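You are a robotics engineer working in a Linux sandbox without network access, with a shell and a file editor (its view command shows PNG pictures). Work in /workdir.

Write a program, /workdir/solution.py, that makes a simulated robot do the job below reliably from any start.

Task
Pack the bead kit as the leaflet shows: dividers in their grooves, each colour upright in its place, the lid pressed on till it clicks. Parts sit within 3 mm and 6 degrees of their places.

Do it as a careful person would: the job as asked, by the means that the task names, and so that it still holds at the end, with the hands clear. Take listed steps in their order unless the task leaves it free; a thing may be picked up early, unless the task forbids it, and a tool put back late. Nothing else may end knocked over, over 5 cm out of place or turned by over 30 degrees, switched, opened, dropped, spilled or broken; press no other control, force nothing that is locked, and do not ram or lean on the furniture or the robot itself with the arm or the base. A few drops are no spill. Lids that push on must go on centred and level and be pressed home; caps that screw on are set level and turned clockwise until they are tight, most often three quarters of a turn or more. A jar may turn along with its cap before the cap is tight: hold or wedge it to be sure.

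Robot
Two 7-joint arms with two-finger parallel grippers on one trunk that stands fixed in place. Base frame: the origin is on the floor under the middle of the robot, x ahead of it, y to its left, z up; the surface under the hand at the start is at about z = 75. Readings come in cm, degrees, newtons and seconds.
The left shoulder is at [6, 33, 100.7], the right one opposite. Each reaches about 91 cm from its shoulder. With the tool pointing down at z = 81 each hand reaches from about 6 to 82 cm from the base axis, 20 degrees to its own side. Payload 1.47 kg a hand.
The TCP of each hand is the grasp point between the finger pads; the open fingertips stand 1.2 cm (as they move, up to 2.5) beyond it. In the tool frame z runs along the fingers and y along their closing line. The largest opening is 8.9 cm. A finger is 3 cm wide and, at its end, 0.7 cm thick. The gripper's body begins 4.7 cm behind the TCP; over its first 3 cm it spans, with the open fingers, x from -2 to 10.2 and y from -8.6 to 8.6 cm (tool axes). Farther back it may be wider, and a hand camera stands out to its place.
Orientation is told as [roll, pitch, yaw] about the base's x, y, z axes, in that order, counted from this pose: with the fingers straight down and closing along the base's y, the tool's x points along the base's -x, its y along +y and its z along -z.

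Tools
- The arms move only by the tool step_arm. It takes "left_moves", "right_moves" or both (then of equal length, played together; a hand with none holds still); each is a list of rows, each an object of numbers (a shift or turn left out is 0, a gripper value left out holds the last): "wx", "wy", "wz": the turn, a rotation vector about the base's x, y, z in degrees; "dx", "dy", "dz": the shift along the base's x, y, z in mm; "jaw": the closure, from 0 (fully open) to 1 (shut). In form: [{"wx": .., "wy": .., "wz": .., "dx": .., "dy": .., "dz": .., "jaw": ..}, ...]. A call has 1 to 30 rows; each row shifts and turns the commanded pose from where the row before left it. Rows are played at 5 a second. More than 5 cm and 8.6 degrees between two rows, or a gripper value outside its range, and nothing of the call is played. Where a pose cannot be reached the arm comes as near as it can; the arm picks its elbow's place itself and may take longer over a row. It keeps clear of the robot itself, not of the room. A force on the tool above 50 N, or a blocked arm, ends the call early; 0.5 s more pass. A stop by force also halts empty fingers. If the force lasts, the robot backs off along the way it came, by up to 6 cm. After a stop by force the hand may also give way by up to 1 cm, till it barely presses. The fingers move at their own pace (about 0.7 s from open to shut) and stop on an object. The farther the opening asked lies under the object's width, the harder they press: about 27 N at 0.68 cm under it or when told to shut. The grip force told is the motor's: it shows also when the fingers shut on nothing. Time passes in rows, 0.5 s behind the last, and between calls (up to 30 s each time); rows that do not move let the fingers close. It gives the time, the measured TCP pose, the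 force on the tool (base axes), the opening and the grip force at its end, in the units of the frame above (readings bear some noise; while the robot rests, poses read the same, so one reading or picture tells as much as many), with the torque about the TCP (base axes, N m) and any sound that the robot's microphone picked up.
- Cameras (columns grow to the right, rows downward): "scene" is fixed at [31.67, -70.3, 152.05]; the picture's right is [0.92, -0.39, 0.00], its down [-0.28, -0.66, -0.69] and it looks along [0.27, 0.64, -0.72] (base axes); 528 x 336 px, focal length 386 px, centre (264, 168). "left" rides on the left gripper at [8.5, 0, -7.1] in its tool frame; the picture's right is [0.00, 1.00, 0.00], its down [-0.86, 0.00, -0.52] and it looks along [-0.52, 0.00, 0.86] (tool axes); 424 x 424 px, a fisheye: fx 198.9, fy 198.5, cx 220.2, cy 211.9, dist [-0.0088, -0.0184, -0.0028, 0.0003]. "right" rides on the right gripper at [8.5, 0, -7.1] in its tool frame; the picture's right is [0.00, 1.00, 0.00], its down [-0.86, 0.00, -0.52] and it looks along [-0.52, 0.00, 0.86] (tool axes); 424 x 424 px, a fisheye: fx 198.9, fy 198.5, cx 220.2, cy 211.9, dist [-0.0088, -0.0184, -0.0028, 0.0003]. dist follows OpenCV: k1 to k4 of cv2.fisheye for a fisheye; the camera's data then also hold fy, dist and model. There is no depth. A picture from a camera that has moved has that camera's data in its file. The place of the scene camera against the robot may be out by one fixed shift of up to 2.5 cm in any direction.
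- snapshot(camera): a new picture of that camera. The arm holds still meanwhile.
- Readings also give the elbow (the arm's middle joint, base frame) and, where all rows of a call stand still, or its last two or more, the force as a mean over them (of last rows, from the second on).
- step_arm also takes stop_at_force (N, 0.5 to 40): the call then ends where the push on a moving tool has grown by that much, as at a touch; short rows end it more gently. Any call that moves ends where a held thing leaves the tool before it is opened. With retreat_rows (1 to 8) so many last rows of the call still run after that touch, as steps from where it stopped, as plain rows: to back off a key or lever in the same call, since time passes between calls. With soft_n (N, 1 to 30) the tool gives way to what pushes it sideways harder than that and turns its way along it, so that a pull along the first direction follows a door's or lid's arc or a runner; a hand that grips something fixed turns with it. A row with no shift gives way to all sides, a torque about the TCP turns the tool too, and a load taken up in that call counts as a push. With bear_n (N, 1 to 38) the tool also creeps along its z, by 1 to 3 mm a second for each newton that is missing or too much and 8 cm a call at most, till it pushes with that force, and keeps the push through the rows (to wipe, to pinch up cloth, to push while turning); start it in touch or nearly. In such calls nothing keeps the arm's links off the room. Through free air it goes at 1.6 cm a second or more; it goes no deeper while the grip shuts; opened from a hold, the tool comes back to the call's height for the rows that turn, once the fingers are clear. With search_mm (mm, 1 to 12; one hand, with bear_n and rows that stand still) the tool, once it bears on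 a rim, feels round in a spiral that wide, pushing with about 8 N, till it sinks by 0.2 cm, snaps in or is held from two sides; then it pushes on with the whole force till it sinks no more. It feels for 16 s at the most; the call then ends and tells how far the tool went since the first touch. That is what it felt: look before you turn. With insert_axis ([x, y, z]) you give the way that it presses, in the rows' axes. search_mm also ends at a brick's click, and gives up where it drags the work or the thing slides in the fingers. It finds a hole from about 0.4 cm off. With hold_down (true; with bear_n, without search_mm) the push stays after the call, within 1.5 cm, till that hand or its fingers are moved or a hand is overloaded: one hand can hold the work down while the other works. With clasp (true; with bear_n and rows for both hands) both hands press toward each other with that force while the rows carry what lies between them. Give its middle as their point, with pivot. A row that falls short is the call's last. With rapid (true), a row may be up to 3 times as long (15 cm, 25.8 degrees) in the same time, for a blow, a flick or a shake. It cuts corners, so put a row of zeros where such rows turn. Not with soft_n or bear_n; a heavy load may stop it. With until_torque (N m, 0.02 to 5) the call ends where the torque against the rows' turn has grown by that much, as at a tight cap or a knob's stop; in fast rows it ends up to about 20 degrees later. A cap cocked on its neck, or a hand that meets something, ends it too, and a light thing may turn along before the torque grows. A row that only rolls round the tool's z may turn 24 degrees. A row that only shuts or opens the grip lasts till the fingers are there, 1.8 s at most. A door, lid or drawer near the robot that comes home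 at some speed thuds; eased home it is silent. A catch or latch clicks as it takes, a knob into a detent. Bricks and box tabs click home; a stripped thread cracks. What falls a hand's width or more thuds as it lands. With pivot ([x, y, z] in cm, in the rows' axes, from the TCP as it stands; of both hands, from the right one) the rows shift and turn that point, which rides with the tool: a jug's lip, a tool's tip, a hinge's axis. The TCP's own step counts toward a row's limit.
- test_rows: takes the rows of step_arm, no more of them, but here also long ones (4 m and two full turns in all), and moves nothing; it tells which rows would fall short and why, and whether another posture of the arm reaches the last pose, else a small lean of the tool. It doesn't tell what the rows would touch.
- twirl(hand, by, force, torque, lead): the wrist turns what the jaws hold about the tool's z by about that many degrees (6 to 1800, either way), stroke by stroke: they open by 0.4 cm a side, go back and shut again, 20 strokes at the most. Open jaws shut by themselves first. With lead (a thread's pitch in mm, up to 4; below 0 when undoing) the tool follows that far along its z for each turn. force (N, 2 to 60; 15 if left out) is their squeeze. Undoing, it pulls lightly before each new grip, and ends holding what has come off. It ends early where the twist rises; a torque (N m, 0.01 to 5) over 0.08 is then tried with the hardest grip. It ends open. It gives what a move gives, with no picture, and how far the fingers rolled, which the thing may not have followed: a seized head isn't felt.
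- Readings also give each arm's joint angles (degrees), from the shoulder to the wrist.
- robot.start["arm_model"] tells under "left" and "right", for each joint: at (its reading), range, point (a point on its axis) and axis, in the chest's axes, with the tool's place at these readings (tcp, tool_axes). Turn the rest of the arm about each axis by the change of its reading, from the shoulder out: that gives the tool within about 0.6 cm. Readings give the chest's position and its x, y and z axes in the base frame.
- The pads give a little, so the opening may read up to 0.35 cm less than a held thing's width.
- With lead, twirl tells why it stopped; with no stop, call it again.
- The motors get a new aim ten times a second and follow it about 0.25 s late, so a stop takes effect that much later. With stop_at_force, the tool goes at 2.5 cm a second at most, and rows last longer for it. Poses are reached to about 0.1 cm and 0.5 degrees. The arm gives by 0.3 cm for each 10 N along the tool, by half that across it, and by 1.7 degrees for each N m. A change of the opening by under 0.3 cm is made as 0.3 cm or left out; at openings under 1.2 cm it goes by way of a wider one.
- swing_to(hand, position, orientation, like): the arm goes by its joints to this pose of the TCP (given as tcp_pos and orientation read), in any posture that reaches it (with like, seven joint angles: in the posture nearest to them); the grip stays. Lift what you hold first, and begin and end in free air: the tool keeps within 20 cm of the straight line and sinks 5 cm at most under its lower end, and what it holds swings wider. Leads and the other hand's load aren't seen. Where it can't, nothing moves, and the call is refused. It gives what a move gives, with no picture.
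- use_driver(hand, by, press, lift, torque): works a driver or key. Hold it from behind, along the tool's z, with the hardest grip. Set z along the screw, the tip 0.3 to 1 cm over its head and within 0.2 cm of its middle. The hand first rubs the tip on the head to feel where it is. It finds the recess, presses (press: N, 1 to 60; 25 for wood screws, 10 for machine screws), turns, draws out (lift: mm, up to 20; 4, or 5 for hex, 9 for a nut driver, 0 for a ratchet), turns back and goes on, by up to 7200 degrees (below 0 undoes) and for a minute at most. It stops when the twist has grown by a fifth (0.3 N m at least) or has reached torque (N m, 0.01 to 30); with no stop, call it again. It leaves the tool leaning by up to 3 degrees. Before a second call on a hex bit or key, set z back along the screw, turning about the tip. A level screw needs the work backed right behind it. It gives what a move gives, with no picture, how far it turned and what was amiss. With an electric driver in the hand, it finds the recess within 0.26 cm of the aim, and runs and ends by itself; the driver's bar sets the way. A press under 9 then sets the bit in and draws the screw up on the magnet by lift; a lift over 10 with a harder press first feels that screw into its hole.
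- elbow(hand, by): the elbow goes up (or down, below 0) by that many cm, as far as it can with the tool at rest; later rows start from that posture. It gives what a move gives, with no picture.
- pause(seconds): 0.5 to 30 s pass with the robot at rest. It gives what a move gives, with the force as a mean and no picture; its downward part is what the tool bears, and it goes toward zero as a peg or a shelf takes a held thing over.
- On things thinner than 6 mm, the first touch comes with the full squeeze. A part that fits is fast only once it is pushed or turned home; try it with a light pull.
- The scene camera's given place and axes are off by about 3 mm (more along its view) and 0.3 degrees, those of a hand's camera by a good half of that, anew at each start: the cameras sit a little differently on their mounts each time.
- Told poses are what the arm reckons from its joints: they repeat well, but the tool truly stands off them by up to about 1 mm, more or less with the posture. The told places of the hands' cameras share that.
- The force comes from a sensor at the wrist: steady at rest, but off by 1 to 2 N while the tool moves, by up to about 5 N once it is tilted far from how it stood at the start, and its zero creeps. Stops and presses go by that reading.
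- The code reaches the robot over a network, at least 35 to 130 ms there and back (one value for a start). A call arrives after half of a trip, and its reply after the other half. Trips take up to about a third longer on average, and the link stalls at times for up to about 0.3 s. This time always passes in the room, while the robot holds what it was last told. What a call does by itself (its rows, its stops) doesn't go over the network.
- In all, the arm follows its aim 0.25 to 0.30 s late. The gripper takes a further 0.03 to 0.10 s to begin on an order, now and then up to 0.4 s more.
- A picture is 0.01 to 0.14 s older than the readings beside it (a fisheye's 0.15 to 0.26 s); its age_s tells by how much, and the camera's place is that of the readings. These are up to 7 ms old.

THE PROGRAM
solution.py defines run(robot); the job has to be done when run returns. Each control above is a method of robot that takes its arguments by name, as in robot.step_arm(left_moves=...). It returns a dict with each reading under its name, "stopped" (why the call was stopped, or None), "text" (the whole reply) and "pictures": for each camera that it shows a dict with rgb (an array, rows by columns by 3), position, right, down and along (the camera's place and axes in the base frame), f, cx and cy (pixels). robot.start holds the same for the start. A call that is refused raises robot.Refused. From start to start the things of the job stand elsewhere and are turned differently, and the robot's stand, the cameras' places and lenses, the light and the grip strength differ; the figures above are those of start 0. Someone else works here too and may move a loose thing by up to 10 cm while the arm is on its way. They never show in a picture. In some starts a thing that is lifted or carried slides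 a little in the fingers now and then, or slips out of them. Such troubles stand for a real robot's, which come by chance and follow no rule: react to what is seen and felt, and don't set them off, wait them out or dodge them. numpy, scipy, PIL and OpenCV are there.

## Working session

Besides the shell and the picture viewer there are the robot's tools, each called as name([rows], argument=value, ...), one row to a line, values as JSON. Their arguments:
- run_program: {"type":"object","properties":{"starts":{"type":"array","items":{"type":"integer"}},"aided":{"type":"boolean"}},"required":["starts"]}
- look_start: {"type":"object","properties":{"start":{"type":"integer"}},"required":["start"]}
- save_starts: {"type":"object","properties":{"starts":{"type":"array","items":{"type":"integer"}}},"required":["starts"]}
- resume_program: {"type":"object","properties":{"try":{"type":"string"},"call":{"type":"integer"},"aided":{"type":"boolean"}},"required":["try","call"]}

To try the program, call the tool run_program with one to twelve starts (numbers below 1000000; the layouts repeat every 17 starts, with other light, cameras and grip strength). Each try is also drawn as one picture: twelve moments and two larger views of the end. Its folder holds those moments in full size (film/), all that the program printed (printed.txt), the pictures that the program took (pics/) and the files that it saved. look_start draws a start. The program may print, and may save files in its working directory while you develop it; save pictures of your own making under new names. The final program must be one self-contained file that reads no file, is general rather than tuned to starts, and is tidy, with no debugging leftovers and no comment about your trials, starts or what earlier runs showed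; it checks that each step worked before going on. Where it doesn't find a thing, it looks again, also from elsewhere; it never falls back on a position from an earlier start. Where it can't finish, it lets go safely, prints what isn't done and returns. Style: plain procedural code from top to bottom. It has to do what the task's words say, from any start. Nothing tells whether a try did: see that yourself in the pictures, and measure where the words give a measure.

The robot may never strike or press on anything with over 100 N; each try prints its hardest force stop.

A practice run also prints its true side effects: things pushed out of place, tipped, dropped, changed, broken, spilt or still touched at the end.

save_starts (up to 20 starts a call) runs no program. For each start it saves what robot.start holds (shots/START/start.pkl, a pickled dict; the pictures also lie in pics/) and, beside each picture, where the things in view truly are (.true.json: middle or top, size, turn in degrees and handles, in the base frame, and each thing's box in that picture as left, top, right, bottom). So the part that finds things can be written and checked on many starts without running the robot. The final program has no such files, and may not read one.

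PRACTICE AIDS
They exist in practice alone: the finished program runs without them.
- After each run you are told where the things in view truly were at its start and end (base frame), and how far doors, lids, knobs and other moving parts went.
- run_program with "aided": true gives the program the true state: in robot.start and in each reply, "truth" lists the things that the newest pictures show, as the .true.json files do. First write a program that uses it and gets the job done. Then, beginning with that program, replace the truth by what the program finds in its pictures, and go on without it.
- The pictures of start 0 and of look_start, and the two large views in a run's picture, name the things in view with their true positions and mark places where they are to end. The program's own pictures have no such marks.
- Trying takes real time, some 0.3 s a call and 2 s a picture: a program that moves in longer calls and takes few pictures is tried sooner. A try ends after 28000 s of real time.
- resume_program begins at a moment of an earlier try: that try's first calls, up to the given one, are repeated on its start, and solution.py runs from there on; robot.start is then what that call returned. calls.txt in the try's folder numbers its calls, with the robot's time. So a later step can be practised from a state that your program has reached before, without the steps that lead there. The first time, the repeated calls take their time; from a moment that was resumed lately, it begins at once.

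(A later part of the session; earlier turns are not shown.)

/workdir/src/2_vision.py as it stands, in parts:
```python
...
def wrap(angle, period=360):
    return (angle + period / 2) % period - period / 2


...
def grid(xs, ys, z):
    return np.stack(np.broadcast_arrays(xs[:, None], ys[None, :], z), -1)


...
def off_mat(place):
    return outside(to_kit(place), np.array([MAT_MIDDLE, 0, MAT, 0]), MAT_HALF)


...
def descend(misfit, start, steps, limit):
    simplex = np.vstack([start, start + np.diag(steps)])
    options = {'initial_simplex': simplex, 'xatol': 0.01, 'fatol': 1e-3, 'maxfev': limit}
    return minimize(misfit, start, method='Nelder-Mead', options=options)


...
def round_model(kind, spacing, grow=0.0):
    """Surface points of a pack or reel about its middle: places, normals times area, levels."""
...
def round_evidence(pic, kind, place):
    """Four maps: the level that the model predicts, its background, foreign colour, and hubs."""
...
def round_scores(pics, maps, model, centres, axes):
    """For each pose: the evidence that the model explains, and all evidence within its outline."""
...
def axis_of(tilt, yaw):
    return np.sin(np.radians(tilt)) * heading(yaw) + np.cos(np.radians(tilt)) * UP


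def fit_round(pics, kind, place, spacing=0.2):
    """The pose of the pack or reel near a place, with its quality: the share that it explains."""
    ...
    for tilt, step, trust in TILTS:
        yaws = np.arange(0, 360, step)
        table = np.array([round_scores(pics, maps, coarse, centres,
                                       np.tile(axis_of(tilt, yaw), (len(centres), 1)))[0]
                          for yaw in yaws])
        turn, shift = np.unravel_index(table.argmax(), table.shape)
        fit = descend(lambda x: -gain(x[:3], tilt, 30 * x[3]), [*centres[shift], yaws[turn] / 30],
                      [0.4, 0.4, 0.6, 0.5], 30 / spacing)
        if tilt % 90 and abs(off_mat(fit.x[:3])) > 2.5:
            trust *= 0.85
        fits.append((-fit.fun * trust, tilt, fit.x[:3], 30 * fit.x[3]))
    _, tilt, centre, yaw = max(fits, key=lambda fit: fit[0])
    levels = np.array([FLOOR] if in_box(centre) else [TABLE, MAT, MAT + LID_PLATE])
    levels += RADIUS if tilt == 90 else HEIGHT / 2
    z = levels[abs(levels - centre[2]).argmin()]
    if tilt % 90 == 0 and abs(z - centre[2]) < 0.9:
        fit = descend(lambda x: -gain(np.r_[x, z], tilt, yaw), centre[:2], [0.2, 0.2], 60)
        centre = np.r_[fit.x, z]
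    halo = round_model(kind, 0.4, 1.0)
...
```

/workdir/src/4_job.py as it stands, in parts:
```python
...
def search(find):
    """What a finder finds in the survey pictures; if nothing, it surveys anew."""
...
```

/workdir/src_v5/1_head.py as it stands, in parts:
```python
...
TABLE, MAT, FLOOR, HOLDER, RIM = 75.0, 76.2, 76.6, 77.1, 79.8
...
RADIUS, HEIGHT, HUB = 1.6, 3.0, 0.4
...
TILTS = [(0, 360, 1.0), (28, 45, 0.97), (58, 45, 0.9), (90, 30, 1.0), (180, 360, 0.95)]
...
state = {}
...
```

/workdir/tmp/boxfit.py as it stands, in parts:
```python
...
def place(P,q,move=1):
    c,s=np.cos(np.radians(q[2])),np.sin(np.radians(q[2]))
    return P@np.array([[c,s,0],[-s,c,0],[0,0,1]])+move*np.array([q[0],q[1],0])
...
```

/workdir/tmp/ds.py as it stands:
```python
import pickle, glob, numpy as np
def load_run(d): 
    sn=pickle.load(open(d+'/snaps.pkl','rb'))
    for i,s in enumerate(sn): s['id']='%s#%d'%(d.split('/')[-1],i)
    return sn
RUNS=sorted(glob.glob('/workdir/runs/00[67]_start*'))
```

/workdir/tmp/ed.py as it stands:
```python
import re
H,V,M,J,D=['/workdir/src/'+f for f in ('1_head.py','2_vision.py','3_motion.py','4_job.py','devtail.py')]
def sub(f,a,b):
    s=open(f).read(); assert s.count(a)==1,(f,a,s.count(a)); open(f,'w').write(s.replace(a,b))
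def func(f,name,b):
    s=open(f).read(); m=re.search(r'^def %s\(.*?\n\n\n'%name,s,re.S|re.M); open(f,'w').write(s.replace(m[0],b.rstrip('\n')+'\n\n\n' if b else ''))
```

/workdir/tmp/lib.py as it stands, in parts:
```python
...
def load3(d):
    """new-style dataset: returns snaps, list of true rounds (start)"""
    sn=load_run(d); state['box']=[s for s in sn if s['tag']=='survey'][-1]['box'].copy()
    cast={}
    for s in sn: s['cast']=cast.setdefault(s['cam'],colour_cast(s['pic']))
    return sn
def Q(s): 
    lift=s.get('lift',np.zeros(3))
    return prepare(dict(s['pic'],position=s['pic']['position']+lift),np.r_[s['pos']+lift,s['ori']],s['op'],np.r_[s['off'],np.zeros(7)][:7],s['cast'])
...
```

```bash
cd /workdir; ls runs | tail -12; cat tmp/lib.py; cat tmp/t34.py; cat src/devtail.py
```

```text
046_start95
046_start96
047_start100
047_start101
047_start102
047_start103
047_start104
047_start105
047_start113
047_start97
047_start98
047_start99
import sys; sys.path.insert(0,'/workdir/tmp')
import warnings; warnings.filterwarnings('ignore')
exec(open('/workdir/src/1_head.py').read()+open('/workdir/src/2_vision.py').read())
from ds import load_run, RUNS
from cam import save
import pickle
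def P(s,offset=np.zeros(3)): return prepare(s['pic'],np.r_[s['pos'],s['ori']],s['op'],offset)
def setbox(sn):
    X,Y,_=[t for t in sn[0]['truth'] if 'long' in t['name']][0]['centre']; state['box']=np.array([X-9.5,Y,RIM,0]); return X,Y
def sheet(ims,cols,f='/workdir/tmp/a.png'):
    ims=[np.dstack([i]*3) if i.ndim==2 else i for i in ims]
    H=max(i.shape[0] for i in ims);W=max(i.shape[1] for i in ims)
    ims=[cv2.copyMakeBorder(np.uint8(i),0,H-i.shape[0],0,W-i.shape[1],0) for i in ims]
    while len(ims)%cols: ims.append(np.zeros_like(ims[0]))
    save(f,np.vstack([np.hstack(ims[i:i+cols]) for i in range(0,len(ims),cols)]))
def label(im,t):
    im=np.ascontiguousarray(im); cv2.putText(im,t,(2,12),0,0.42,(255,255,0),1); return im
def load2(d):
    """dataset with the TCP taken from the camera's place, and per-hand offsets"""
    sn=load_run(d); setbox(sn); mount={}
    for s in sn[:3]:
        if s['cam']!='scene': mount[s['cam']]=tool_axes(s['ori'])@(np.array(s['pic']['position'])-s['pos'])
    for s in sn:
        if s['cam']!='scene': s['pos']=np.array(s['pic']['position'])-mount[s['cam']]@tool_axes(s['ori'])
    off={}
    for h in SIDE:
        o=[camera_offset(P(s)) for s in sn if s['cam']==h and s['tag'] in('long over','short over') and s['op']>.1 and abs(s['ori'][1])<3]
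        o=[v for v in o if v is not None]
        off[h]=np.median(o,0) if o else None; off[h+'all']=o
    return sn,off
import glob
def load3(d):
    """new-style dataset: returns snaps, list of true rounds (start)"""
    sn=load_run(d); state['box']=[s for s in sn if s['tag']=='survey'][-1]['box'].copy()
    cast={}
    for s in sn: s['cast']=cast.setdefault(s['cam'],colour_cast(s['pic']))
    return sn
def Q(s): 
    lift=s.get('lift',np.zeros(3))
    return prepare(dict(s['pic'],position=s['pic']['position']+lift),np.r_[s['pos']+lift,s['ori']],s['op'],np.r_[s['off'],np.zeros(7)][:7],s['cast'])
def true_rounds(sn):
    T={}
    for s in sn:
        for t in s['truth']:
            if 'pack' in t['name'] or 'reel' in t['name']: T[tuple(t['centre'])]=t
    return list(T.values())
SURVEYS=['/workdir/runs/'+x for x in '019_start1 012_start2 010_start3 011_start4 015_start5 019_start6 019_start7 015_start8 012_start11 019_start12 010_start13 010_start14 010_start15 010_start16'.split()]
# close-up test of fit_round on logged pick_round pairs
from lib import *
import re,os
from multiprocessing import Pool
cv2.setNumThreads(1)
def one(d):
    sn=load3(d); L=open(d+'/log.txt').read().split('\n'); last=[]; out=[]; Qs=[]; done=set()
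    for l in L:
        m=re.match(r'  snap (\d+)',l)
        if m: last.append(int(m[1]))
        m=re.search(r'fit_round 2 \{kind=(\w+) centre=\[([^\]]*)\]',l)
        if m:
            kind=m[1]; place=np.array(m[2].split(),float); S=[sn[i] for i in last[-2:]]; state['box']=S[-1]['box']
            T=[t for t in S[-1]['truth'] if 'centre' in t and ('reel' if kind=='reel' else 'pack') in t['name']]
            t=min(T,key=lambda t:np.linalg.norm(place-t['centre']))
            if np.linalg.norm(place-t['centre'])>2 or (kind,tuple(t['centre'])) in done: continue
            done.add((kind,tuple(t['centre'])))
            pics=[Q(s) for s in S]; r=fit_round(pics,kind,np.array(t['centre'])+[.2,-.2,0]); r2=fit_round(pics[1:],kind,r['centre'],.4)
            e=r['centre']-t['centre']; Qs.append((kind,r['quality'],r2['quality'],np.linalg.norm(e[:2]),t['tilt']))
            if min(r['quality'],r2['quality'])<.55 or np.linalg.norm(e[:2])>.25 or abs(r['tilt']-t['tilt'])>5: out.append('%s#%d q%.2f/%.2f e%.2f t%d/%d'%(kind,last[-1],r['quality'],r2['quality'],np.linalg.norm(e[:2]),r['tilt'],t['tilt']))
    return d[-11:]+' '+' | '.join(out),Qs
if __name__=='__main__':
    D=[d for pat in (sys.argv[1:] or ['01[1259]_*']) for d in sorted(glob.glob('/workdir/runs/'+pat)) if os.path.exists(d+'/snaps.pkl')]; A=[]
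    with Pool(2) as p:
        for o,q in p.imap(one,D):
            A+=q
            if len(o)>13: print(o)
    for k in dict.fromkeys(LEAFLET):
        a=np.array([x[1:4] for x in A if x[0]==k]); print(k,len(a),'q med/min',np.median(a[:,:2],0).round(2),a[:,:2].min(0).round(2),'e',np.median(a[:,2]).round(2),a[:,2].max().round(2))


# ================================================================ development only
import pickle, traceback, warnings, time
np.set_printoptions(suppress=True, linewidth=220, precision=2)
_STOP = False
_SN = []; _LOG = open('log.txt', 'w'); _T = {'truth': [], 'known': [], 'elbow': -99, 'tag': ''}
def _log(*a): print(*a, file=_LOG, flush=True)
def _fmt(v):
        return '{%s}' % ' '.join('%s=%s' % (k, _fmt(x)) for k, x in v.items()) if 'rgb' not in v else 'pic%s' % v.get('n', '')
    if isinstance(v, np.ndarray): return str(np.round(v, 2)) if v.size < 8 else 'arr'
    if isinstance(v, (list, tuple)): return '(%s)' % ', '.join(_fmt(x) for x in v)
    if isinstance(v, float): return '%.2f' % v
    return getattr(v, '__name__', str(v))
class _Proxy:
    def __init__(self, robot): self.r = robot; self.start = robot.start; self.Refused = robot.Refused
    def snapshot(self, camera):
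        r = self.r.snapshot(camera=camera); rd = state['reading']
        r['pictures'][camera]['n'] = len(_SN)
        _SN.append(dict(pic=r['pictures'][camera], cam=camera, tag=_T['tag'], truth=r.get('truth', []), pos=rd.get(camera + '_tcp_pos'), ori=rd.get(camera + '_orientation'),
                        op=rd.get(camera + '_opening'), off=state['error'].get(camera), lift=state['lift'][camera].copy(), mount=state['mount'].get(camera), box=np.array(state.get('box', [0] * 4)), lid=state.get('lid')))
        _log('  snap', len(_SN) - 1, camera)
        for t in r.get('truth', []):
            if 'centre' not in t or not any(k in t['name'] for k in ('pack', 'reel', 'divider', 'lid')): continue
            if all(k['name'] != t['name'] or np.linalg.norm(np.subtract(k['centre'], t['centre'])) > 0.15 or abs(k['tilt'] - t['tilt']) > 2 for k in _T['known']):
                _T['known'].append(t); _log('     TRUTH', t['name'], t['centre'], t['yaw'], t['tilt'])
        return r
    def __getattr__(self, name):
        def f(**kw):
            r = getattr(self.r, name)(**kw)
            h = kw['hand'] if 'hand' in kw else 'left' if 'left_moves' in kw else 'right' if 'right_moves' in kw else state['busy'] or 'left'
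            if 'left_elbow' in r and 'box' in state: _T['elbow'] = max(_T['elbow'], r['left_elbow'][1] - state.get('box', [0, 0])[1])
            extra = [l for l in r['text'].split('\n') if not l.startswith(('left', 'right', 'chest', 'time', 'stopped', 'stops so'))]
            st = r['stopped'] or ''
            _log('   %.0f' % r['time_s'], h[0], r[h + '_tcp_pos'], r[h + '_orientation'], 'F', r[h + '_wrist_force'], 'op', r[h + '_opening'], 'ey', r[h + '_elbow'][1], 'j3', r[h + '_joint angles'][2], 'j7', r[h + '_joint angles'][6], name if name != 'step_arm' else '',
                 'TOUCH' if 'as much as was asked' in st else st[:120], extra or '')
            return r
        return f
def _wrap(name, tag=False, extra=None):
    g = globals()[name]
    def f(*a, **k):
        if tag: _T['tag'] = name; _log('>>', name, _fmt(a))
        try: r = g(*a, **k)
        except Setback as e: _log('!! SETBACK in', name, e); raise
        if not tag: _log('  =', name, _fmt(a[:3]) if extra != 'noargs' else '', '->', _fmt(r), extra() if callable(extra) else '')
        return r
    f.__name__ = name; globals()[name] = f
for _n in _TAGS if '_TAGS' in globals() else ('calibrate', 'survey', 'put_divider', 'divider_is_home', 'recover_divider', 'hand_over', 'set_on_lid', 'grip_stray', 'drag_stray', 'pick_divider', 'put_round', 'pick_round', 'grasp_round', 'set_aside', 'stand_in_cell', 'centre_in_cell', 'put_lid', 'press_lid', 'lay_lid_aside', 'pick_lid', 'lid_is_level', 'let_go', 'feel_in', 'wiggle'): _wrap(_n, True)
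for _n in ('fit_camera', 'fit_top', 'plan_divider', 'free_spot', 'nudge', 'look_at_stray'): _wrap(_n)
_wrap('fit_lid', extra='noargs'); _wrap('plan_stray_grip', extra='noargs'); _wrap('find_handle_at_box', extra='noargs'); _wrap('find_strays', extra='noargs')
_wrap('fit_outline', extra='noargs'); _wrap('plan_grasp', extra='noargs')
for _n in ('find_dividers', 'find_lid'): _wrap(_n, extra='noargs')
_fr = fit_round
def fit_round(pics, kind, place, spacing=0.2):
    r = _fr(pics, kind, place, spacing)
    if len(pics) < 3: _log('  = fit_round', len(pics), _fmt(r))
    return r
_wrap('note_rounds', extra=lambda: '\n      ' + '\n      '.join(_fmt(t) for t in state['loose']))
if _STOP:
    def put_divider(*a): raise SystemExit
_INJECT = ''
_RNG = np.random.default_rng(); _DONE = set()
def _drop(hand, goal, step, pick):
    """carry toward goal and lose the load on the way; pick(points) -> allowed mask"""
    start = state['aim'][hand]; n = int(np.ceil(max(np.linalg.norm((goal - start)[:3]) / step, np.linalg.norm((goal - start)[3:]) / 8, 1)))
    f = np.linspace(0, 1, 200); P = start + f[:, None] * (goal - start); t = _RNG.choice(f[pick(P[:, :3])])
    k = max(int(np.ceil(t * n)), 1); end = start + (goal - start) * t * (k + 1) / k
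    R = Rotation.from_euler('xyz', np.linspace(start, end, k + 2)[:, 3:], degrees=True)
    rows = [dict(zip(('dx', 'dy', 'dz', 'wx', 'wy', 'wz'), map(float, (*(end - start)[:3] * 10 / (k + 1), *w)))) for w in (R[1:] * R[:-1].inv()).as_rotvec(degrees=True)]
    rows[k]['jaw'] = float(1 - (state['width'] + 1.5) / FULL_OPENING)
    call('step_arm', **{hand + '_moves': rows}); state['aim'][hand] = end
    _log('## DROP at', to_kit((start + t * (goal - start))[:3])); rise(hand, end[2] + 2); set_opening(hand, 0)
    raise Setback('injected drop')
if 'round' in _INJECT:
    _sic = stand_in_cell
    def stand_in_cell(hand, index):
        if ('r', index) not in _DONE:
            _DONE.add(('r', index)); hover = carrying_pose(hand, cell_of(index), state['box'][3], 0)
            _drop(hand, raised(hover, TRAVEL - 0.5 - hover[2]), 2.5, lambda P: outside(P, state['box'], BOX_HALF) < 1.0)
        _sic(hand, index)
if 'divider' in _INJECT:
    _ins = insert_divider
    def insert_divider(hand, index):
        if ('d', index) not in _DONE and (index or 'long' in _INJECT):
            _DONE.add(('d', index)); _, _, _, _, pitch, yaw = state['aim'][hand]
            yaw += wrap(groove_of(index)[3] + 90 - yaw, 180)
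            hover = carrying_pose(hand, groove_of(index)[:3] + (RIM - FLOOR + 1.7) * UP, yaw, pitch)
            rise(hand, hover[2], 1.0)
            _drop(hand, hover, 2.0, lambda P: np.ones(len(P), bool))
        _ins(hand, index)
    def put_round(index): raise SystemExit
_run = run
def run(robot):
    _T['known'] += [t for t in robot.start.get('truth', []) if 'centre' in t and 'tilt' in t]
    for t in _T['known']: _log('     TRUTH', t['name'], t['centre'], t['yaw'], t['tilt'])
    try: _run(_Proxy(robot))
    except SystemExit: pass
    except BaseException: _log(traceback.format_exc()); raise
    finally:
        print('elbow %.1f time %.0f pics %d lift %.2f %.2f' % (_T['elbow'], state['reading']['time_s'], len(_SN), state['lift']['left'][2], state['lift']['right'][2]))
        pickle.dump(_SN, open('snaps.pkl', 'wb'))
```

```bash
cd /workdir && cat > tmp/t80.py <<'EOF'
# all logged close-up pairs with things near the mat's edge: per-tilt scores
from lib import *
import re,os
from multiprocessing import Pool
cv2.setNumThreads(1)
def one(d):
    try: sn=load3(d)
    except Exception as e: return []
    L=open(d+'/log.txt').read().split('\n'); last=[]; out=[]
    for l in L:
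        m=re.match(r'  snap (\d+)',l)
        if m: last.append(int(m[1]))
        m=re.search(r'fit_round 2 \{kind=(\w+) centre=\[([^\]]*)\] tilt=(\d+)',l)
        if m:
            kind=m[1]; place=np.array(m[2].split(),float); S=[sn[i] for i in last[-2:]]; state['box']=S[-1]['box']
            if abs(off_mat(place))>2.6: continue
            T=[t for t in S[-1]['truth'] if 'centre' in t and ('reel' if kind=='reel' else 'pack') in t['name']]
            if not T: continue
            t=min(T,key=lambda t:np.linalg.norm(place-t['centre']))
            if np.linalg.norm(place-t['centre'])>2: continue
            out.append('%s #%d %-6s fit tilt %3s off %.2f z %.2f | true tilt %3d off %.2f z %.2f'%(d[-12:],last[-1],kind,m[3],off_mat(place),place[2],t['tilt'],off_mat(np.array(t['centre'])),t['centre'][2]))
    return out
if __name__=='__main__':
    D=[d for pat in sys.argv[1:] for d in sorted(glob.glob('/workdir/runs/'+pat)) if os.path.exists(d+'/snaps.pkl')]
    with Pool(2) as p:
        for o in p.imap(one,D):
            for x in o: print(x)
EOF
cd tmp && python t80.py '04[467]_*' '039_*' '037_*' 2>&1 | awk '{ if ($6!=$14 || $6!=0 || ($8>-0.3 && $8<1.7)) print }' | head -80
```

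```text
/044_start74 #44 orange fit tilt   0 off -0.06 z 77.70 | true tilt   0 off 0.04 z 77.70
/044_start74 #53 green  fit tilt   0 off 0.09 z 77.70 | true tilt   0 off 0.05 z 77.70
/044_start75 #105 teal   fit tilt   0 off 0.24 z 77.70 | true tilt   0 off 0.30 z 77.70
/044_start79 #61 red    fit tilt   0 off -0.17 z 77.70 | true tilt   0 off -0.10 z 77.70
/044_start79 #67 orange fit tilt   0 off -0.02 z 77.70 | true tilt   0 off 0.13 z 77.70
/044_start80 #72 reel   fit tilt   0 off -0.03 z 77.70 | true tilt   0 off -0.09 z 77.70
/044_start81 #67 reel   fit tilt   0 off -0.12 z 77.70 | true tilt   0 off -0.11 z 77.70
/044_start81 #71 reel   fit tilt  28 off -0.43 z 77.79 | true tilt   0 off -1.10 z 77.70
/046_start86 #41 orange fit tilt   0 off 0.10 z 77.70 | true tilt   0 off 0.06 z 77.70
/046_start86 #81 teal   fit tilt   0 off 0.31 z 77.70 | true tilt   0 off 0.40 z 77.70
/046_start87 #63 pink   fit tilt   0 off 0.06 z 77.70 | true tilt   0 off 0.10 z 77.70
/046_start90 #37 red    fit tilt   0 off -0.06 z 77.70 | true tilt   0 off -0.02 z 77.70
/046_start90 #54 reel   fit tilt  28 off 2.48 z 76.66 | true tilt  26 off 2.32 z 77.00
/046_start91 #43 orange fit tilt   0 off -0.08 z 77.70 | true tilt   0 off 0.01 z 77.70
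/046_start91 #52 green  fit tilt   0 off 0.19 z 77.70 | true tilt   0 off 0.20 z 77.70
/046_start92 #107 teal   fit tilt   0 off 0.26 z 77.70 | true tilt   0 off 0.31 z 77.70
/046_start95 #58 reel   fit tilt  28 off -1.26 z 77.94 | true tilt   0 off -0.91 z 77.70
/046_start96 #43 orange fit tilt   0 off -0.05 z 77.70 | true tilt   0 off 0.09 z 77.70
/046_start96 #66 pink   fit tilt   0 off -0.21 z 77.70 | true tilt   0 off 0.04 z 77.70
047_start100 #43 orange fit tilt   0 off 2.30 z 76.50 | true tilt  27 off 1.97 z 77.00
047_start100 #89 reel   fit tilt  28 off 2.32 z 77.01 | true tilt  27 off 2.02 z 77.00
047_start101 #37 red    fit tilt   0 off -0.28 z 77.70 | true tilt   0 off -0.13 z 77.70
047_start101 #56 reel   fit tilt   0 off -0.22 z 77.70 | true tilt   0 off -0.12 z 77.70
047_start103 #66 orange fit tilt   0 off 0.03 z 77.70 | true tilt   0 off 0.02 z 77.70
047_start103 #106 teal   fit tilt   0 off 0.12 z 77.70 | true tilt   0 off 0.25 z 77.70
047_start104 #64 pink   fit tilt   0 off -0.03 z 77.70 | true tilt   0 off 0.02 z 77.70
047_start113 #44 orange fit tilt   0 off 0.04 z 77.70 | true tilt   0 off -0.03 z 77.70
/047_start97 #60 reel   fit tilt   0 off 0.01 z 77.70 | true tilt   0 off -0.01 z 77.70
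/047_start98 #54 reel   fit tilt   0 off -0.02 z 77.70 | true tilt   0 off -0.09 z 77.70
/047_start99 #63 reel   fit tilt  28 off 2.19 z 76.95 | true tilt  27 off 2.11 z 77.00
/039_start58 #93 teal   fit tilt   0 off 0.14 z 77.70 | true tilt   0 off 0.22 z 77.70
/039_start62 #37 red    fit tilt   0 off -0.16 z 77.70 | true tilt   0 off -0.15 z 77.70
/039_start62 #44 orange fit tilt   0 off 0.02 z 77.70 | true tilt   0 off 0.15 z 77.70
/039_start62 #67 pink   fit tilt   0 off -0.13 z 77.70 | true tilt   0 off 0.17 z 77.70
/039_start73 #37 red    fit tilt   0 off -0.17 z 77.70 | true tilt   0 off -0.07 z 77.70
/037_start58 #93 teal   fit tilt   0 off 0.15 z 77.70 | true tilt   0 off 0.25 z 77.70
/037_start62 #33 red    fit tilt   0 off 0.07 z 77.70 | true tilt   0 off 0.09 z 77.70
/037_start62 #39 orange fit tilt   0 off -0.13 z 77.70 | true tilt   0 off 0.17 z 77.70
/037_start62 #93 pink   fit tilt   0 off -0.21 z 77.70 | true tilt   0 off 0.22 z 77.70
/037_start67 #33 red    fit tilt   0 off -0.24 z 77.70 | true tilt   0 off -0.19 z 77.70
/037_start67 #63 reel   fit tilt   0 off 0.11 z 77.70 | true tilt   0 off 0.05 z 77.70
/037_start67 #67 reel   fit tilt  28 off -1.73 z 78.03 | true tilt   0 off -1.26 z 77.70
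/037_start68 #72 green  fit tilt   0 off 1.63 z 76.50 | true tilt   0 off 1.75 z 76.50
/037_start69 #38 orange fit tilt   0 off 0.14 z 77.70 | true tilt   0 off 0.06 z 77.70
/037_start69 #78 teal   fit tilt   0 off 0.30 z 77.70 | true tilt   0 off 0.34 z 77.70
/037_start70 #64 pink   fit tilt   0 off -0.12 z 77.70 | true tilt   0 off 0.16 z 77.70
```

```bash
cd /workdir && cat > tmp/t81.py <<'EOF'
# per-tilt scores for close-up pairs of things off the mat (or near the edge)
from lib import *
import re,os
from multiprocessing import Pool
cv2.setNumThreads(1)
def fits(pics,kind,place,spacing=0.2):
    maps = [round_evidence(pic, kind, place) for pic in pics]
    coarse, model = round_model(kind, 0.4), round_model(kind, spacing)
    shifts = np.arange(-1.2, 1.3, 0.6)
    centres = place + np.concatenate([grid(shifts, shifts, z) for z in (-0.7, 0.5)]).reshape(-1, 3)
    def gain(centre, tilt, yaw):
        sunk = max((MAT if off_mat(centre) < -0.5 else TABLE) + HEIGHT / 2 - 0.2 - centre[2], 0)
        astray = max(np.linalg.norm(centre - place) - 3, 0) + sunk
        explained = round_scores(pics, maps, model, centre[None], axis_of(tilt, yaw)[None])[0][0]
        return explained - 10 * astray
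    F=[]
    for tilt, step, trust in TILTS[:2]:
        yaws = np.arange(0, 360, step)
        table = np.array([round_scores(pics, maps, coarse, centres, np.tile(axis_of(tilt, yaw), (len(centres), 1)))[0] for yaw in yaws])
        turn, shift = np.unravel_index(table.argmax(), table.shape)
        fit = descend(lambda x: -gain(x[:3], tilt, 30 * x[3]), [*centres[shift], yaws[turn] / 30], [0.4, 0.4, 0.6, 0.5], 30 / spacing)
        F.append((-fit.fun,fit.x[:3],30*fit.x[3]))
    return F
def one(d):
    try: sn=load3(d)
    except Exception as e: return []
    L=open(d+'/log.txt').read().split('\n'); last=[]; out=[]; prev=None
    for l in L:
        m=re.match(r'  snap (\d+)',l)
        if m: last.append(int(m[1]))
        m=re.search(r'>> pick_round .*centre=\[([^\]]*)\]',l)
        if m: prev=np.array(m[1].split(),float)
        m=re.search(r'fit_round 2 \{kind=(\w+) centre=\[([^\]]*)\] tilt=(\d+)',l)
        if m:
            kind=m[1]; place=np.array(m[2].split(),float); S=[sn[i] for i in last[-2:]]; state['box']=S[-1]['box']; p0,prev=prev,place
            T=[t for t in S[-1]['truth'] if 'centre' in t and ('reel' if kind=='reel' else 'pack') in t['name']]
            if not T: continue
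            t=min(T,key=lambda t:np.linalg.norm(place-t['centre']))
            if np.linalg.norm(place-t['centre'])>2: continue
            o=off_mat(np.array(t['centre']))
            if not(10<t['tilt']<50 or (1<o<4 and t['tilt']<10) or (m[3]=='28')): continue
            F=fits([Q(s) for s in S],kind,p0)
            out.append('%s #%d %-6s got %3s | true %3d off %.2f z %.1f | up: off %.2f z %.2f | lean: ratio %.3f off %.2f z %.2f yaw %.0f'%(d[-12:],last[-1],kind,m[3],t['tilt'],o,t['centre'][2],off_mat(F[0][1]),F[0][1][2],F[1][0]/F[0][0],off_mat(F[1][1]),F[1][1][2],wrap(F[1][2])))
    return out
if __name__=='__main__':
    D=[d for pat in sys.argv[1:] for d in sorted(glob.glob('/workdir/runs/'+pat)) if os.path.exists(d+'/snaps.pkl')]
    with Pool(2) as p:
        for o in p.imap(one,D):
            for x in o: print(x)
EOF
cd tmp && time python t81.py '04[4567]_*' '039_*' '037_*' '027_*' '023_*' 2>&1 | sort -k7,7n | head -80
```

```text
/023_start17 #64 green  got   0 | true   0 off 1.94 z 76.5 | up: off 1.93 z 76.43 | lean: ratio 0.993 off 2.38 z 76.36 yaw -123
/023_start20 #45 reel   got   0 | true   0 off 2.76 z 76.5 | up: off 2.75 z 76.56 | lean: ratio 0.939 off 2.88 z 76.67 yaw -172
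/023_start26 #63 teal   got   0 | true   0 off 2.55 z 76.5 | up: off 2.55 z 76.41 | lean: ratio 0.983 off 2.82 z 76.34 yaw 123
/023_start27 #51 pink   got   0 | true   0 off 2.62 z 76.5 | up: off 2.54 z 76.41 | lean: ratio 0.984 off 2.93 z 76.36 yaw -135
/023_start30 #45 reel   got  28 | true   0 off -1.21 z 77.7 | up: off -0.50 z 77.03 | lean: ratio 1.171 off -0.52 z 77.78 yaw -88
/023_start31 #49 reel   got  28 | true  27 off 2.16 z 77.0 | up: off 2.90 z 76.69 | lean: ratio 1.432 off 2.17 z 76.98 yaw 89
/023_start32 #41 orange got  28 | true  27 off 2.11 z 77.0 | up: off 2.45 z 76.92 | lean: ratio 1.049 off 2.05 z 77.03 yaw 180
/023_start32 #51 green  got   0 | true   0 off 1.98 z 76.5 | up: off 1.85 z 76.48 | lean: ratio 0.980 off 2.28 z 76.45 yaw -128
/023_start32 #59 reel   got  28 | true  27 off 1.97 z 77.0 | up: off 2.66 z 76.76 | lean: ratio 1.074 off 2.01 z 76.92 yaw -156
/023_start32 #80 teal   got   0 | true   0 off 2.96 z 76.5 | up: off 2.94 z 76.31 | lean: ratio 0.997 off 3.27 z 76.33 yaw 135
/023_start33 #53 reel   got  28 | true   0 off -0.01 z 77.7 | up: off 0.09 z 77.63 | lean: ratio 1.072 off 0.71 z 77.79 yaw 90
/023_start33 #61 reel   got  28 | true   0 off -0.93 z 77.7 | up: off -0.80 z 77.74 | lean: ratio 1.384 off -1.36 z 78.01 yaw -158
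/027_start21 #29 orange got   0 | true   0 off 2.43 z 76.5 | up: off 2.33 z 76.46 | lean: ratio 0.960 off 2.76 z 76.43 yaw -131
/027_start21 #87 teal   got   0 | true   0 off 3.04 z 76.5 | up: off 3.12 z 76.40 | lean: ratio 0.975 off 3.64 z 76.37 yaw 178
/027_start22 #69 reel   got  28 | true  26 off 2.36 z 77.0 | up: off 3.36 z 76.31 | lean: ratio 1.740 off 2.61 z 76.44 yaw 4
/027_start22 #79 pink   got   0 | true   0 off 2.12 z 76.5 | up: off 2.14 z 76.53 | lean: ratio 0.983 off 2.59 z 76.52 yaw -122
/027_start23 #25 red    got   0 | true   0 off 2.05 z 76.5 | up: off 2.20 z 76.36 | lean: ratio 0.978 off 2.59 z 76.36 yaw 133
/037_start67 #67 reel   got  28 | true   0 off -1.26 z 77.7 | up: off -1.14 z 77.75 | lean: ratio 1.119 off -1.73 z 78.07 yaw -162
/037_start68 #72 green  got   0 | true   0 off 1.75 z 76.5 | up: off 1.65 z 76.42 | lean: ratio 0.982 off 2.09 z 76.35 yaw -131
/037_start71 #55 reel   got   0 | true   0 off 2.70 z 76.5 | up: off 2.68 z 76.67 | lean: ratio 0.972 off 2.89 z 76.83 yaw -163
/037_start71 #77 teal   got   0 | true   0 off 3.94 z 76.5 | up: off 3.91 z 76.33 | lean: ratio 0.999 off 4.20 z 76.32 yaw 131
/037_start72 #37 orange got   0 | true   0 off 2.47 z 76.5 | up: off 2.49 z 76.48 | lean: ratio 0.965 off 2.88 z 76.45 yaw -135
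/037_start72 #80 teal   got   0 | true   0 off 3.11 z 76.5 | up: off 3.10 z 76.37 | lean: ratio 0.983 off 3.60 z 76.30 yaw 161
/039_start38 #41 orange got   0 | true   0 off 2.50 z 76.5 | up: off 2.47 z 76.49 | lean: ratio 0.962 off 2.93 z 76.40 yaw -131
/039_start38 #85 teal   got   0 | true   0 off 3.05 z 76.5 | up: off 3.12 z 76.34 | lean: ratio 0.988 off 3.62 z 76.31 yaw -179
/039_start68 #65 green  got   0 | true   0 off 1.77 z 76.5 | up: off 1.77 z 76.36 | lean: ratio 0.990 off 2.24 z 76.32 yaw -120
/039_start73 #55 reel   got  28 | true  27 off 2.25 z 77.0 | up: off 3.25 z 76.31 | lean: ratio 1.418 off 2.69 z 76.44 yaw -6
/039_start73 #67 pink   got   0 | true   0 off 2.08 z 76.5 | up: off 2.09 z 76.47 | lean: ratio 0.982 off 2.58 z 76.43 yaw -119
/044_start74 #37 red    got   0 | true   0 off 2.32 z 76.5 | up: off 2.20 z 76.43 | lean: ratio 0.968 off 2.64 z 76.38 yaw 128
/044_start77 #81 teal   got   0 | true   0 off 2.75 z 76.5 | up: off 2.77 z 76.46 | lean: ratio 0.990 off 3.15 z 76.40 yaw 137
/044_start78 #62 pink   got   0 | true   0 off 2.70 z 76.5 | up: off 2.61 z 76.47 | lean: ratio 0.984 off 3.09 z 76.38 yaw -124
/044_start81 #71 reel   got  28 | true   0 off -1.10 z 77.7 | up: off -1.05 z 77.66 | lean: ratio 0.718 off -0.44 z 77.81 yaw -82
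/045_start82 #157 reel   got  28 | true  27 off 2.16 z 77.0 | up: off 3.20 z 76.43 | lean: ratio 1.176 off 2.28 z 76.81 yaw 99
/045_start83 #103 green  got   0 | true   0 off 1.93 z 76.5 | up: off 1.88 z 76.50 | lean: ratio 0.983 off 2.33 z 76.45 yaw -125
/045_start83 #143 reel   got  28 | true  27 off 1.98 z 77.0 | up: off 2.84 z 76.91 | lean: ratio 1.083 off 2.37 z 77.08 yaw -138
/045_start83 #61 orange got  28 | true  27 off 1.98 z 77.0 | up: off 2.40 z 77.02 | lean: ratio 1.046 off 1.93 z 76.99 yaw -177
/045_start84 #165 reel   got  28 | true   0 off -0.75 z 77.7 | up: off -0.70 z 77.71 | lean: ratio 1.013 off -1.24 z 78.04 yaw -161
/046_start85 #63 green  got   0 | true   0 off 1.90 z 76.5 | up: off 1.86 z 76.39 | lean: ratio 0.988 off 2.32 z 76.33 yaw -126
/046_start88 #60 reel   got   0 | true   0 off 2.73 z 76.5 | up: off 2.66 z 76.66 | lean: ratio 0.950 off 2.88 z 76.76 yaw -164
/046_start88 #81 teal   got   0 | true   0 off 3.67 z 76.5 | up: off 3.73 z 76.30 | lean: ratio 1.003 off 4.08 z 76.32 yaw 137
/046_start89 #42 orange got   0 | true   0 off 2.48 z 76.5 | up: off 2.43 z 76.43 | lean: ratio 0.945 off 2.83 z 76.63 yaw -71
/046_start89 #83 teal   got   0 | true   0 off 3.18 z 76.5 | up: off 3.14 z 76.44 | lean: ratio 0.993 off 3.66 z 76.37 yaw 170
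/046_start90 #54 reel   got  28 | true  26 off 2.32 z 77.0 | up: off 3.35 z 76.31 | lean: ratio 1.463 off 2.48 z 76.68 yaw 4
/046_start90 #64 pink   got   0 | true   0 off 2.13 z 76.5 | up: off 2.10 z 76.44 | lean: ratio 0.971 off 2.49 z 76.44 yaw -126
/046_start91 #37 red    got   0 | true   0 off 2.41 z 76.5 | up: off 2.31 z 76.39 | lean: ratio 0.970 off 2.74 z 76.32 yaw 131
/046_start94 #89 teal   got   0 | true   0 off 2.87 z 76.5 | up: off 2.83 z 76.43 | lean: ratio 0.980 off 3.07 z 76.39 yaw 121
/046_start95 #58 reel   got  28 | true   0 off -0.91 z 77.7 | up: off -0.83 z 77.72 | lean: ratio 0.915 off -1.47 z 77.96 yaw -164
/046_start95 #66 pink   got   0 | true   0 off 2.61 z 76.5 | up: off 2.62 z 76.45 | lean: ratio 0.977 off 2.87 z 76.46 yaw -147
/047_start99 #63 reel   got  28 | true  27 off 2.11 z 77.0 | up: off 2.94 z 76.77 | lean: ratio 1.503 off 2.20 z 76.94 yaw 86
047_start100 #150 teal   got   0 | true   0 off 2.98 z 76.5 | up: off 2.94 z 76.40 | lean: ratio 0.994 off 3.47 z 76.35 yaw 177
047_start100 #43 orange got   0 | true  27 off 1.97 z 77.0 | up: off 2.52 z 76.93 | lean: ratio 1.040 off 2.09 z 77.04 yaw -178
047_start100 #79 green  got   0 | true   0 off 1.94 z 76.5 | up: off 1.79 z 76.50 | lean: ratio 0.981 off 2.22 z 76.43 yaw -128
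047_start100 #89 reel   got  28 | true  27 off 2.02 z 77.0 | up: off 2.86 z 76.90 | lean: ratio 1.055 off 2.42 z 77.08 yaw -132
047_start100 #91 reel   got   0 | true  27 off 2.02 z 77.0 | up: off 2.87 z 76.87 | lean: ratio 1.021 off 2.70 z 77.11 yaw -107
047_start102 #53 green  got   0 | true   0 off 1.72 z 76.5 | up: off 1.75 z 76.49 | lean: ratio 0.992 off 2.19 z 76.40 yaw -132
047_start105 #58 reel   got   0 | true   0 off 2.67 z 76.5 | up: off 2.74 z 76.59 | lean: ratio 0.951 off 2.85 z 76.70 yaw -172
047_start105 #80 teal   got   0 | true   0 off 3.84 z 76.5 | up: off 3.96 z 76.31 | lean: ratio 0.971 off 4.33 z 76.33 yaw 158
real	0m6.878s
user	0m11.405s
sys	0m1.256s
```

```bash
cd /workdir && cp -r src src_v6 && python - <<'EOF'
import sys; sys.path.insert(0,'tmp')
from ed import *
sub(V,"""        if tilt % 90 and abs(off_mat(fit.x[:3])) > 2.5:
            trust *= 0.85
""","""        on_edge = abs(off_mat(fit.x[:3]) - 2) < 1.3
        hovers = on_edge and fit.x[2] > TABLE + HEIGHT / 2 + 0.25
        trust *= 0.85 if tilt % 90 and not on_edge else 0.94 if tilt == 0 and hovers else 1
""")
EOF
cat > tmp/t82.py <<'EOF'
# classification of tilt on all logged close-up pairs, current code
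from lib import *
import re,os
from multiprocessing import Pool
cv2.setNumThreads(1)
def one(d):
    try: sn=load3(d)
    except Exception as e: return [],0
    L=open(d+'/log.txt').read().split('\n'); last=[]; out=[]; prev=None; n=0
    for l in L:
        m=re.match(r'  snap (\d+)',l)
        if m: last.append(int(m[1]))
        m=re.search(r'>> pick_round .*centre=\[([^\]]*)\]',l)
        if m: prev=np.array(m[1].split(),float)
        m=re.search(r'fit_round 2 \{kind=(\w+) centre=\[([^\]]*)\] tilt=(\d+)',l)
        if m:
            kind=m[1]; place=np.array(m[2].split(),float); S=[sn[i] for i in last[-2:]]; state['box']=S[-1]['box']; p0,prev=prev,place
            T=[t for t in S[-1]['truth'] if 'centre' in t and ('reel' if kind=='reel' else 'pack') in t['name']]
            if not T: continue
            t=min(T,key=lambda t:np.linalg.norm(place-t['centre']))
            if np.linalg.norm(place-t['centre'])>2: continue
            r=fit_round([Q(s) for s in S],kind,p0); n+=1
            if abs(r['tilt']-t['tilt'])>12 or abs(int(m[3])-t['tilt'])>12:
                out.append('%s #%d %-6s was %3s now %3d true %3d off %.2f q %.2f'%(d[-12:],last[-1],kind,m[3],r['tilt'],t['tilt'],off_mat(np.array(t['centre'])),r['quality']))
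    return out,n
if __name__=='__main__':
    D=[d for pat in sys.argv[1:] for d in sorted(glob.glob('/workdir/runs/'+pat)) if os.path.exists(d+'/snaps.pkl')]; N=0
    with Pool(2) as p:
        for o,n in p.imap(one,D):
            N+=n
            for x in o: print(x)
    print(N)
EOF
cd tmp && time python t82.py '04[4567]_*' '039_*' '037_*' '027_*' '023_*' 2>&1 | head -80
```

```text
/044_start81 #71 reel   was  28 now   0 true   0 off -1.10 q 1.28
/045_start82 #124 green  was 180 now 180 true  90 off -14.93 q 0.91
/045_start84 #165 reel   was  28 now   0 true   0 off -0.75 q 0.93
/046_start95 #58 reel   was  28 now   0 true   0 off -0.91 q 0.81
047_start100 #43 orange was   0 now  28 true  27 off 1.97 q 0.96
047_start100 #69 yellow was  90 now  90 true   0 off -8.34 q 0.51
047_start100 #71 yellow was  90 now  90 true   0 off -8.34 q 0.73
047_start100 #91 reel   was   0 now  28 true  27 off 2.02 q 0.86
/037_start67 #67 reel   was  28 now   0 true   0 off -1.26 q 1.10
/023_start30 #45 reel   was  28 now   0 true   0 off -1.21 q 0.64
/023_start33 #53 reel   was  28 now  28 true   0 off -0.01 q 1.27
/023_start33 #61 reel   was  28 now  28 true   0 off -0.93 q 2.55
881
real	3m6.631s
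user	6m3.912s
sys	0m2.211s
```

```bash
cd /workdir && grep -n -E "yellow|snap (6[4-9]|7[0-8]) |SETBACK|TRUTH bead|>> (set_aside|grasp|stand|pick)" runs/047_start100/log.txt | sed -n 1,200p | cut -c1-220 | awk -F: '$1>400 && $1<1000' | head -70; cat tmp/show.py
```

```text
411:>> stand_in_cell (left, 1)
516:  snap 64 left
518:  snap 65 left
520:  snap 66 left
522:  snap 67 left
525:      {kind=yellow centre=[ 62.68 -15.63  79.12] tilt=180 yaw=14.50 gain=7.11 quality=0.52}
533:>> pick_round (right, {kind=yellow centre=[ 62.68 -15.63  79.12] tilt=180 yaw=14.50 gain=7.11 quality=0.52})
537:  snap 68 right
539:  snap 69 right
540:  = fit_round 2 {kind=yellow centre=[ 62.5  -16.01  77.8 ] tilt=90 yaw=356.96 gain=4.60 quality=0.51}
541:  = fit_round 1 {kind=yellow centre=[ 62.3  -15.23  79.22] tilt=90 yaw=-2.04 gain=5.16 quality=0.76}
545:  snap 70 right
548:  snap 71 right
549:  = fit_round 2 {kind=yellow centre=[ 62.74 -15.36  77.8 ] tilt=90 yaw=269.21 gain=9.67 quality=0.73}
550:  = fit_round 1 {kind=yellow centre=[ 62.71 -15.44  77.8 ] tilt=90 yaw=260.61 gain=7.00 quality=0.85}
552:>> grasp_round (right, {kind=yellow centre=[ 62.74 -15.36  77.8 ] tilt=90 yaw=269.21 gain=9.67 quality=0.73})
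564:>> set_aside (right, {kind=yellow centre=[ 62.74 -15.36  77.8 ] tilt=90 yaw=269.21 gain=9.67 quality=0.73}, {'right'})
565:  = free_spot (right, {kind=yellow centre=[ 62.74 -15.36  77.8 ] tilt=90 yaw=269.21 gain=9.67 quality=0.73}, {'right'}) -> [ 50.04 -19.09  76.2 ] 
571:>> pick_round (right, {kind=yellow centre=[ 50.04 -19.09  77.8 ] tilt=90 yaw=90.09 gain=9.67 quality=0.73 laid=True})
575:  snap 72 right
579:  snap 73 right
580:  = fit_round 2 {kind=yellow centre=[ 50.14 -18.27  77.7 ] tilt=0 yaw=-34.00 gain=12.03 quality=0.85}
581:  = fit_round 1 {kind=yellow centre=[ 50.11 -18.43  77.7 ] tilt=0 yaw=-5.53 gain=8.25 quality=0.85}
586:  snap 74 right
589:  snap 75 right
590:  = fit_round 2 {kind=yellow centre=[ 50.06 -18.48  77.7 ] tilt=0 yaw=10.33 gain=14.69 quality=0.88}
591:  = fit_round 1 {kind=yellow centre=[ 50.08 -18.48  77.7 ] tilt=0 yaw=19.04 gain=11.82 quality=0.96}
593:>> grasp_round (right, {kind=yellow centre=[ 50.06 -18.48  77.7 ] tilt=0 yaw=10.33 gain=14.69 quality=0.88 laid=True})
604:>> stand_in_cell (right, 2)
606:  snap 76 right
618:  snap 77 right
622:  = fit_top (pic77, yellow, [61.51  0.06 78.1 ]) -> ([61.57  0.13 78.1 ], 1.00) 
623:  = fit_round 1 {kind=yellow centre=[61.62  0.15 78.1 ] tilt=0 yaw=5.12 gain=10.30 quality=1.34}
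625:>> pick_round (left, {kind=green centre=[58.53 37.66 76.5 ] tilt=0 yaw=5.65 gain=9.99 quality=0.84})
630:  snap 78 left
637:>> grasp_round (left, {kind=green centre=[58.58 37.55 76.5 ] tilt=0 yaw=24.70 gain=16.40 quality=0.92})
649:>> stand_in_cell (left, 3)
670:>> pick_round (right, {kind=reel centre=[ 59.82 -23.41  77.7 ] tilt=0 yaw=24.65 gain=14.37 quality=1.94})
682:>> grasp_round (right, {kind=reel centre=[ 59.81 -23.41  77.7 ] tilt=0 yaw=12.97 gain=11.43 quality=1.74})
693:>> stand_in_cell (right, 4)
740:>> pick_round (left, {kind=reel centre=[37.28 17.05 77.7 ] tilt=0 yaw=9.72 gain=4.00 quality=1.23})
761:>> grasp_round (left, {kind=reel centre=[37.09 17.45 76.5 ] tilt=0 yaw=21.47 gain=17.46 quality=0.81})
773:>> stand_in_cell (left, 5)
798:!! SETBACK in put_round it does not stand in its cell
838:>> pick_round (left, {kind=reel centre=[55.63  8.95 78.2 ] tilt=90 yaw=-2.87 gain=18.88 quality=0.55})
848:>> grasp_round (left, {kind=reel centre=[55.74  9.04 78.2 ] tilt=90 yaw=-0.43 gain=15.04 quality=0.68})
866:>> grasp_round (left, {kind=reel centre=[56.63  8.98 78.2 ] tilt=90 yaw=357.56 gain=16.76 quality=0.95})
880:>> set_aside (left, {kind=reel centre=[56.63  8.98 78.2 ] tilt=90 yaw=357.56 gain=16.76 quality=0.95}, {'left'})
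887:>> pick_round (left, {kind=reel centre=[42.97 15.96 77.8 ] tilt=90 yaw=270.22 gain=16.76 quality=0.95 laid=True})
913:!! SETBACK in pick_round it is not where it was
914:!! SETBACK in put_round it is not where it was
955:>> pick_round (left, {kind=reel centre=[43.05 15.88 77.8 ] tilt=90 yaw=91.18 gain=13.45 quality=0.62})
966:>> grasp_round (left, {kind=reel centre=[43.19 15.84 77.8 ] tilt=90 yaw=92.89 gain=10.95 quality=0.79})
978:>> set_aside (left, {kind=reel centre=[43.19 15.84 77.8 ] tilt=90 yaw=92.89 gain=10.95 quality=0.79}, {'left'})
985:>> pick_round (left, {kind=reel centre=[43.04 24.02 77.8 ] tilt=90 yaw=270.02 gain=10.95 quality=0.79 laid=True})
997:>> grasp_round (left, {kind=reel centre=[42.78 24.02 77.8 ] tilt=90 yaw=278.52 gain=8.77 quality=0.74 laid=True})
import sys; sys.path.insert(0,'/workdir/tmp')
from ds import *; from cam import *
# usage: show.py run out scale cols idx...
sn=load_run('/workdir/runs/'+sys.argv[1]); sc=float(sys.argv[3]); cols=int(sys.argv[4])
ims=[]
for i in sys.argv[5:]:
    s=sn[int(i)]; im=cv2.resize(s['pic']['rgb'],None,fx=sc,fy=sc,interpolation=cv2.INTER_CUBIC)
    cv2.putText(im,'%s %s %s'%(i,s['tag'],s['cam']),(2,14),0,0.5,(255,255,0),1); ims.append(im)
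H=max(i.shape[0] for i in ims);W=max(i.shape[1] for i in ims)
ims=[cv2.copyMakeBorder(i,0,H-i.shape[0],0,W-i.shape[1],0) for i in ims]
while len(ims)%cols: ims.append(np.zeros_like(ims[0]))
save(sys.argv[2],np.vstack([np.hstack(ims[i:i+cols]) for i in range(0,len(ims),cols)]))
```

```bash
cd /workdir && python tmp/show.py 047_start100 tmp/a.png 1.2 3 68 69 70 71 72 73; grep -n "TRUTH" runs/047_start100/log.txt | grep -E "62\.[0-9]+, -1[456]" | head; sed -n 495,530p runs/047_start100/log.txt | cut -c1-200 | grep -v "^   [0-9]"
```

```text
8:     TRUTH pony bead pack [62.7, -15.9, 77.7] -172.0 0
      {kind=reel centre=[36.96 17.24 76.5 ] tilt=0 yaw=-3.44 gain=7.62 quality=1.05}
      {kind=pink centre=[48.99 19.43 77.8 ] tilt=90 yaw=117.75 gain=12.37 quality=0.64}
      {kind=purple centre=[ 42.67 -18.84  77.7 ] tilt=0 yaw=12.15 gain=15.88 quality=0.82}
      {kind=blue centre=[ 54.46 -34.05  77.7 ] tilt=0 yaw=47.73 gain=11.07 quality=0.86}
      {kind=teal centre=[ 74.04 -25.95  76.5 ] tilt=0 yaw=21.48 gain=5.31 quality=0.72}
>> survey (right, 5)
  snap 58 right
  snap 59 right
  snap 60 right
  snap 61 right
  snap 62 right
>> survey (left, 5)
  snap 63 left
  snap 64 left
  snap 65 left
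  snap 66 left
  snap 67 left
  = find_lid  -> None 
  = note_rounds ((pic63, pic64, pic65, pic66, pic67, pic58, pic59, pic60, pic61, pic62)) -> None 
      {kind=yellow centre=[ 62.68 -15.63  79.12] tilt=180 yaw=14.50 gain=7.11 quality=0.52}
      {kind=green centre=[58.53 37.66 76.5 ] tilt=0 yaw=5.65 gain=9.99 quality=0.84}
      {kind=reel centre=[ 59.82 -23.41  77.7 ] tilt=0 yaw=24.65 gain=14.37 quality=1.94}
      {kind=reel centre=[37.28 17.05 77.7 ] tilt=0 yaw=9.72 gain=4.00 quality=1.23}
      {kind=pink centre=[48.71 19.5  79.12] tilt=180 yaw=21.97 gain=10.99 quality=0.64}
      {kind=purple centre=[ 42.8  -18.87  77.7 ] tilt=0 yaw=21.33 gain=9.23 quality=0.77}
```

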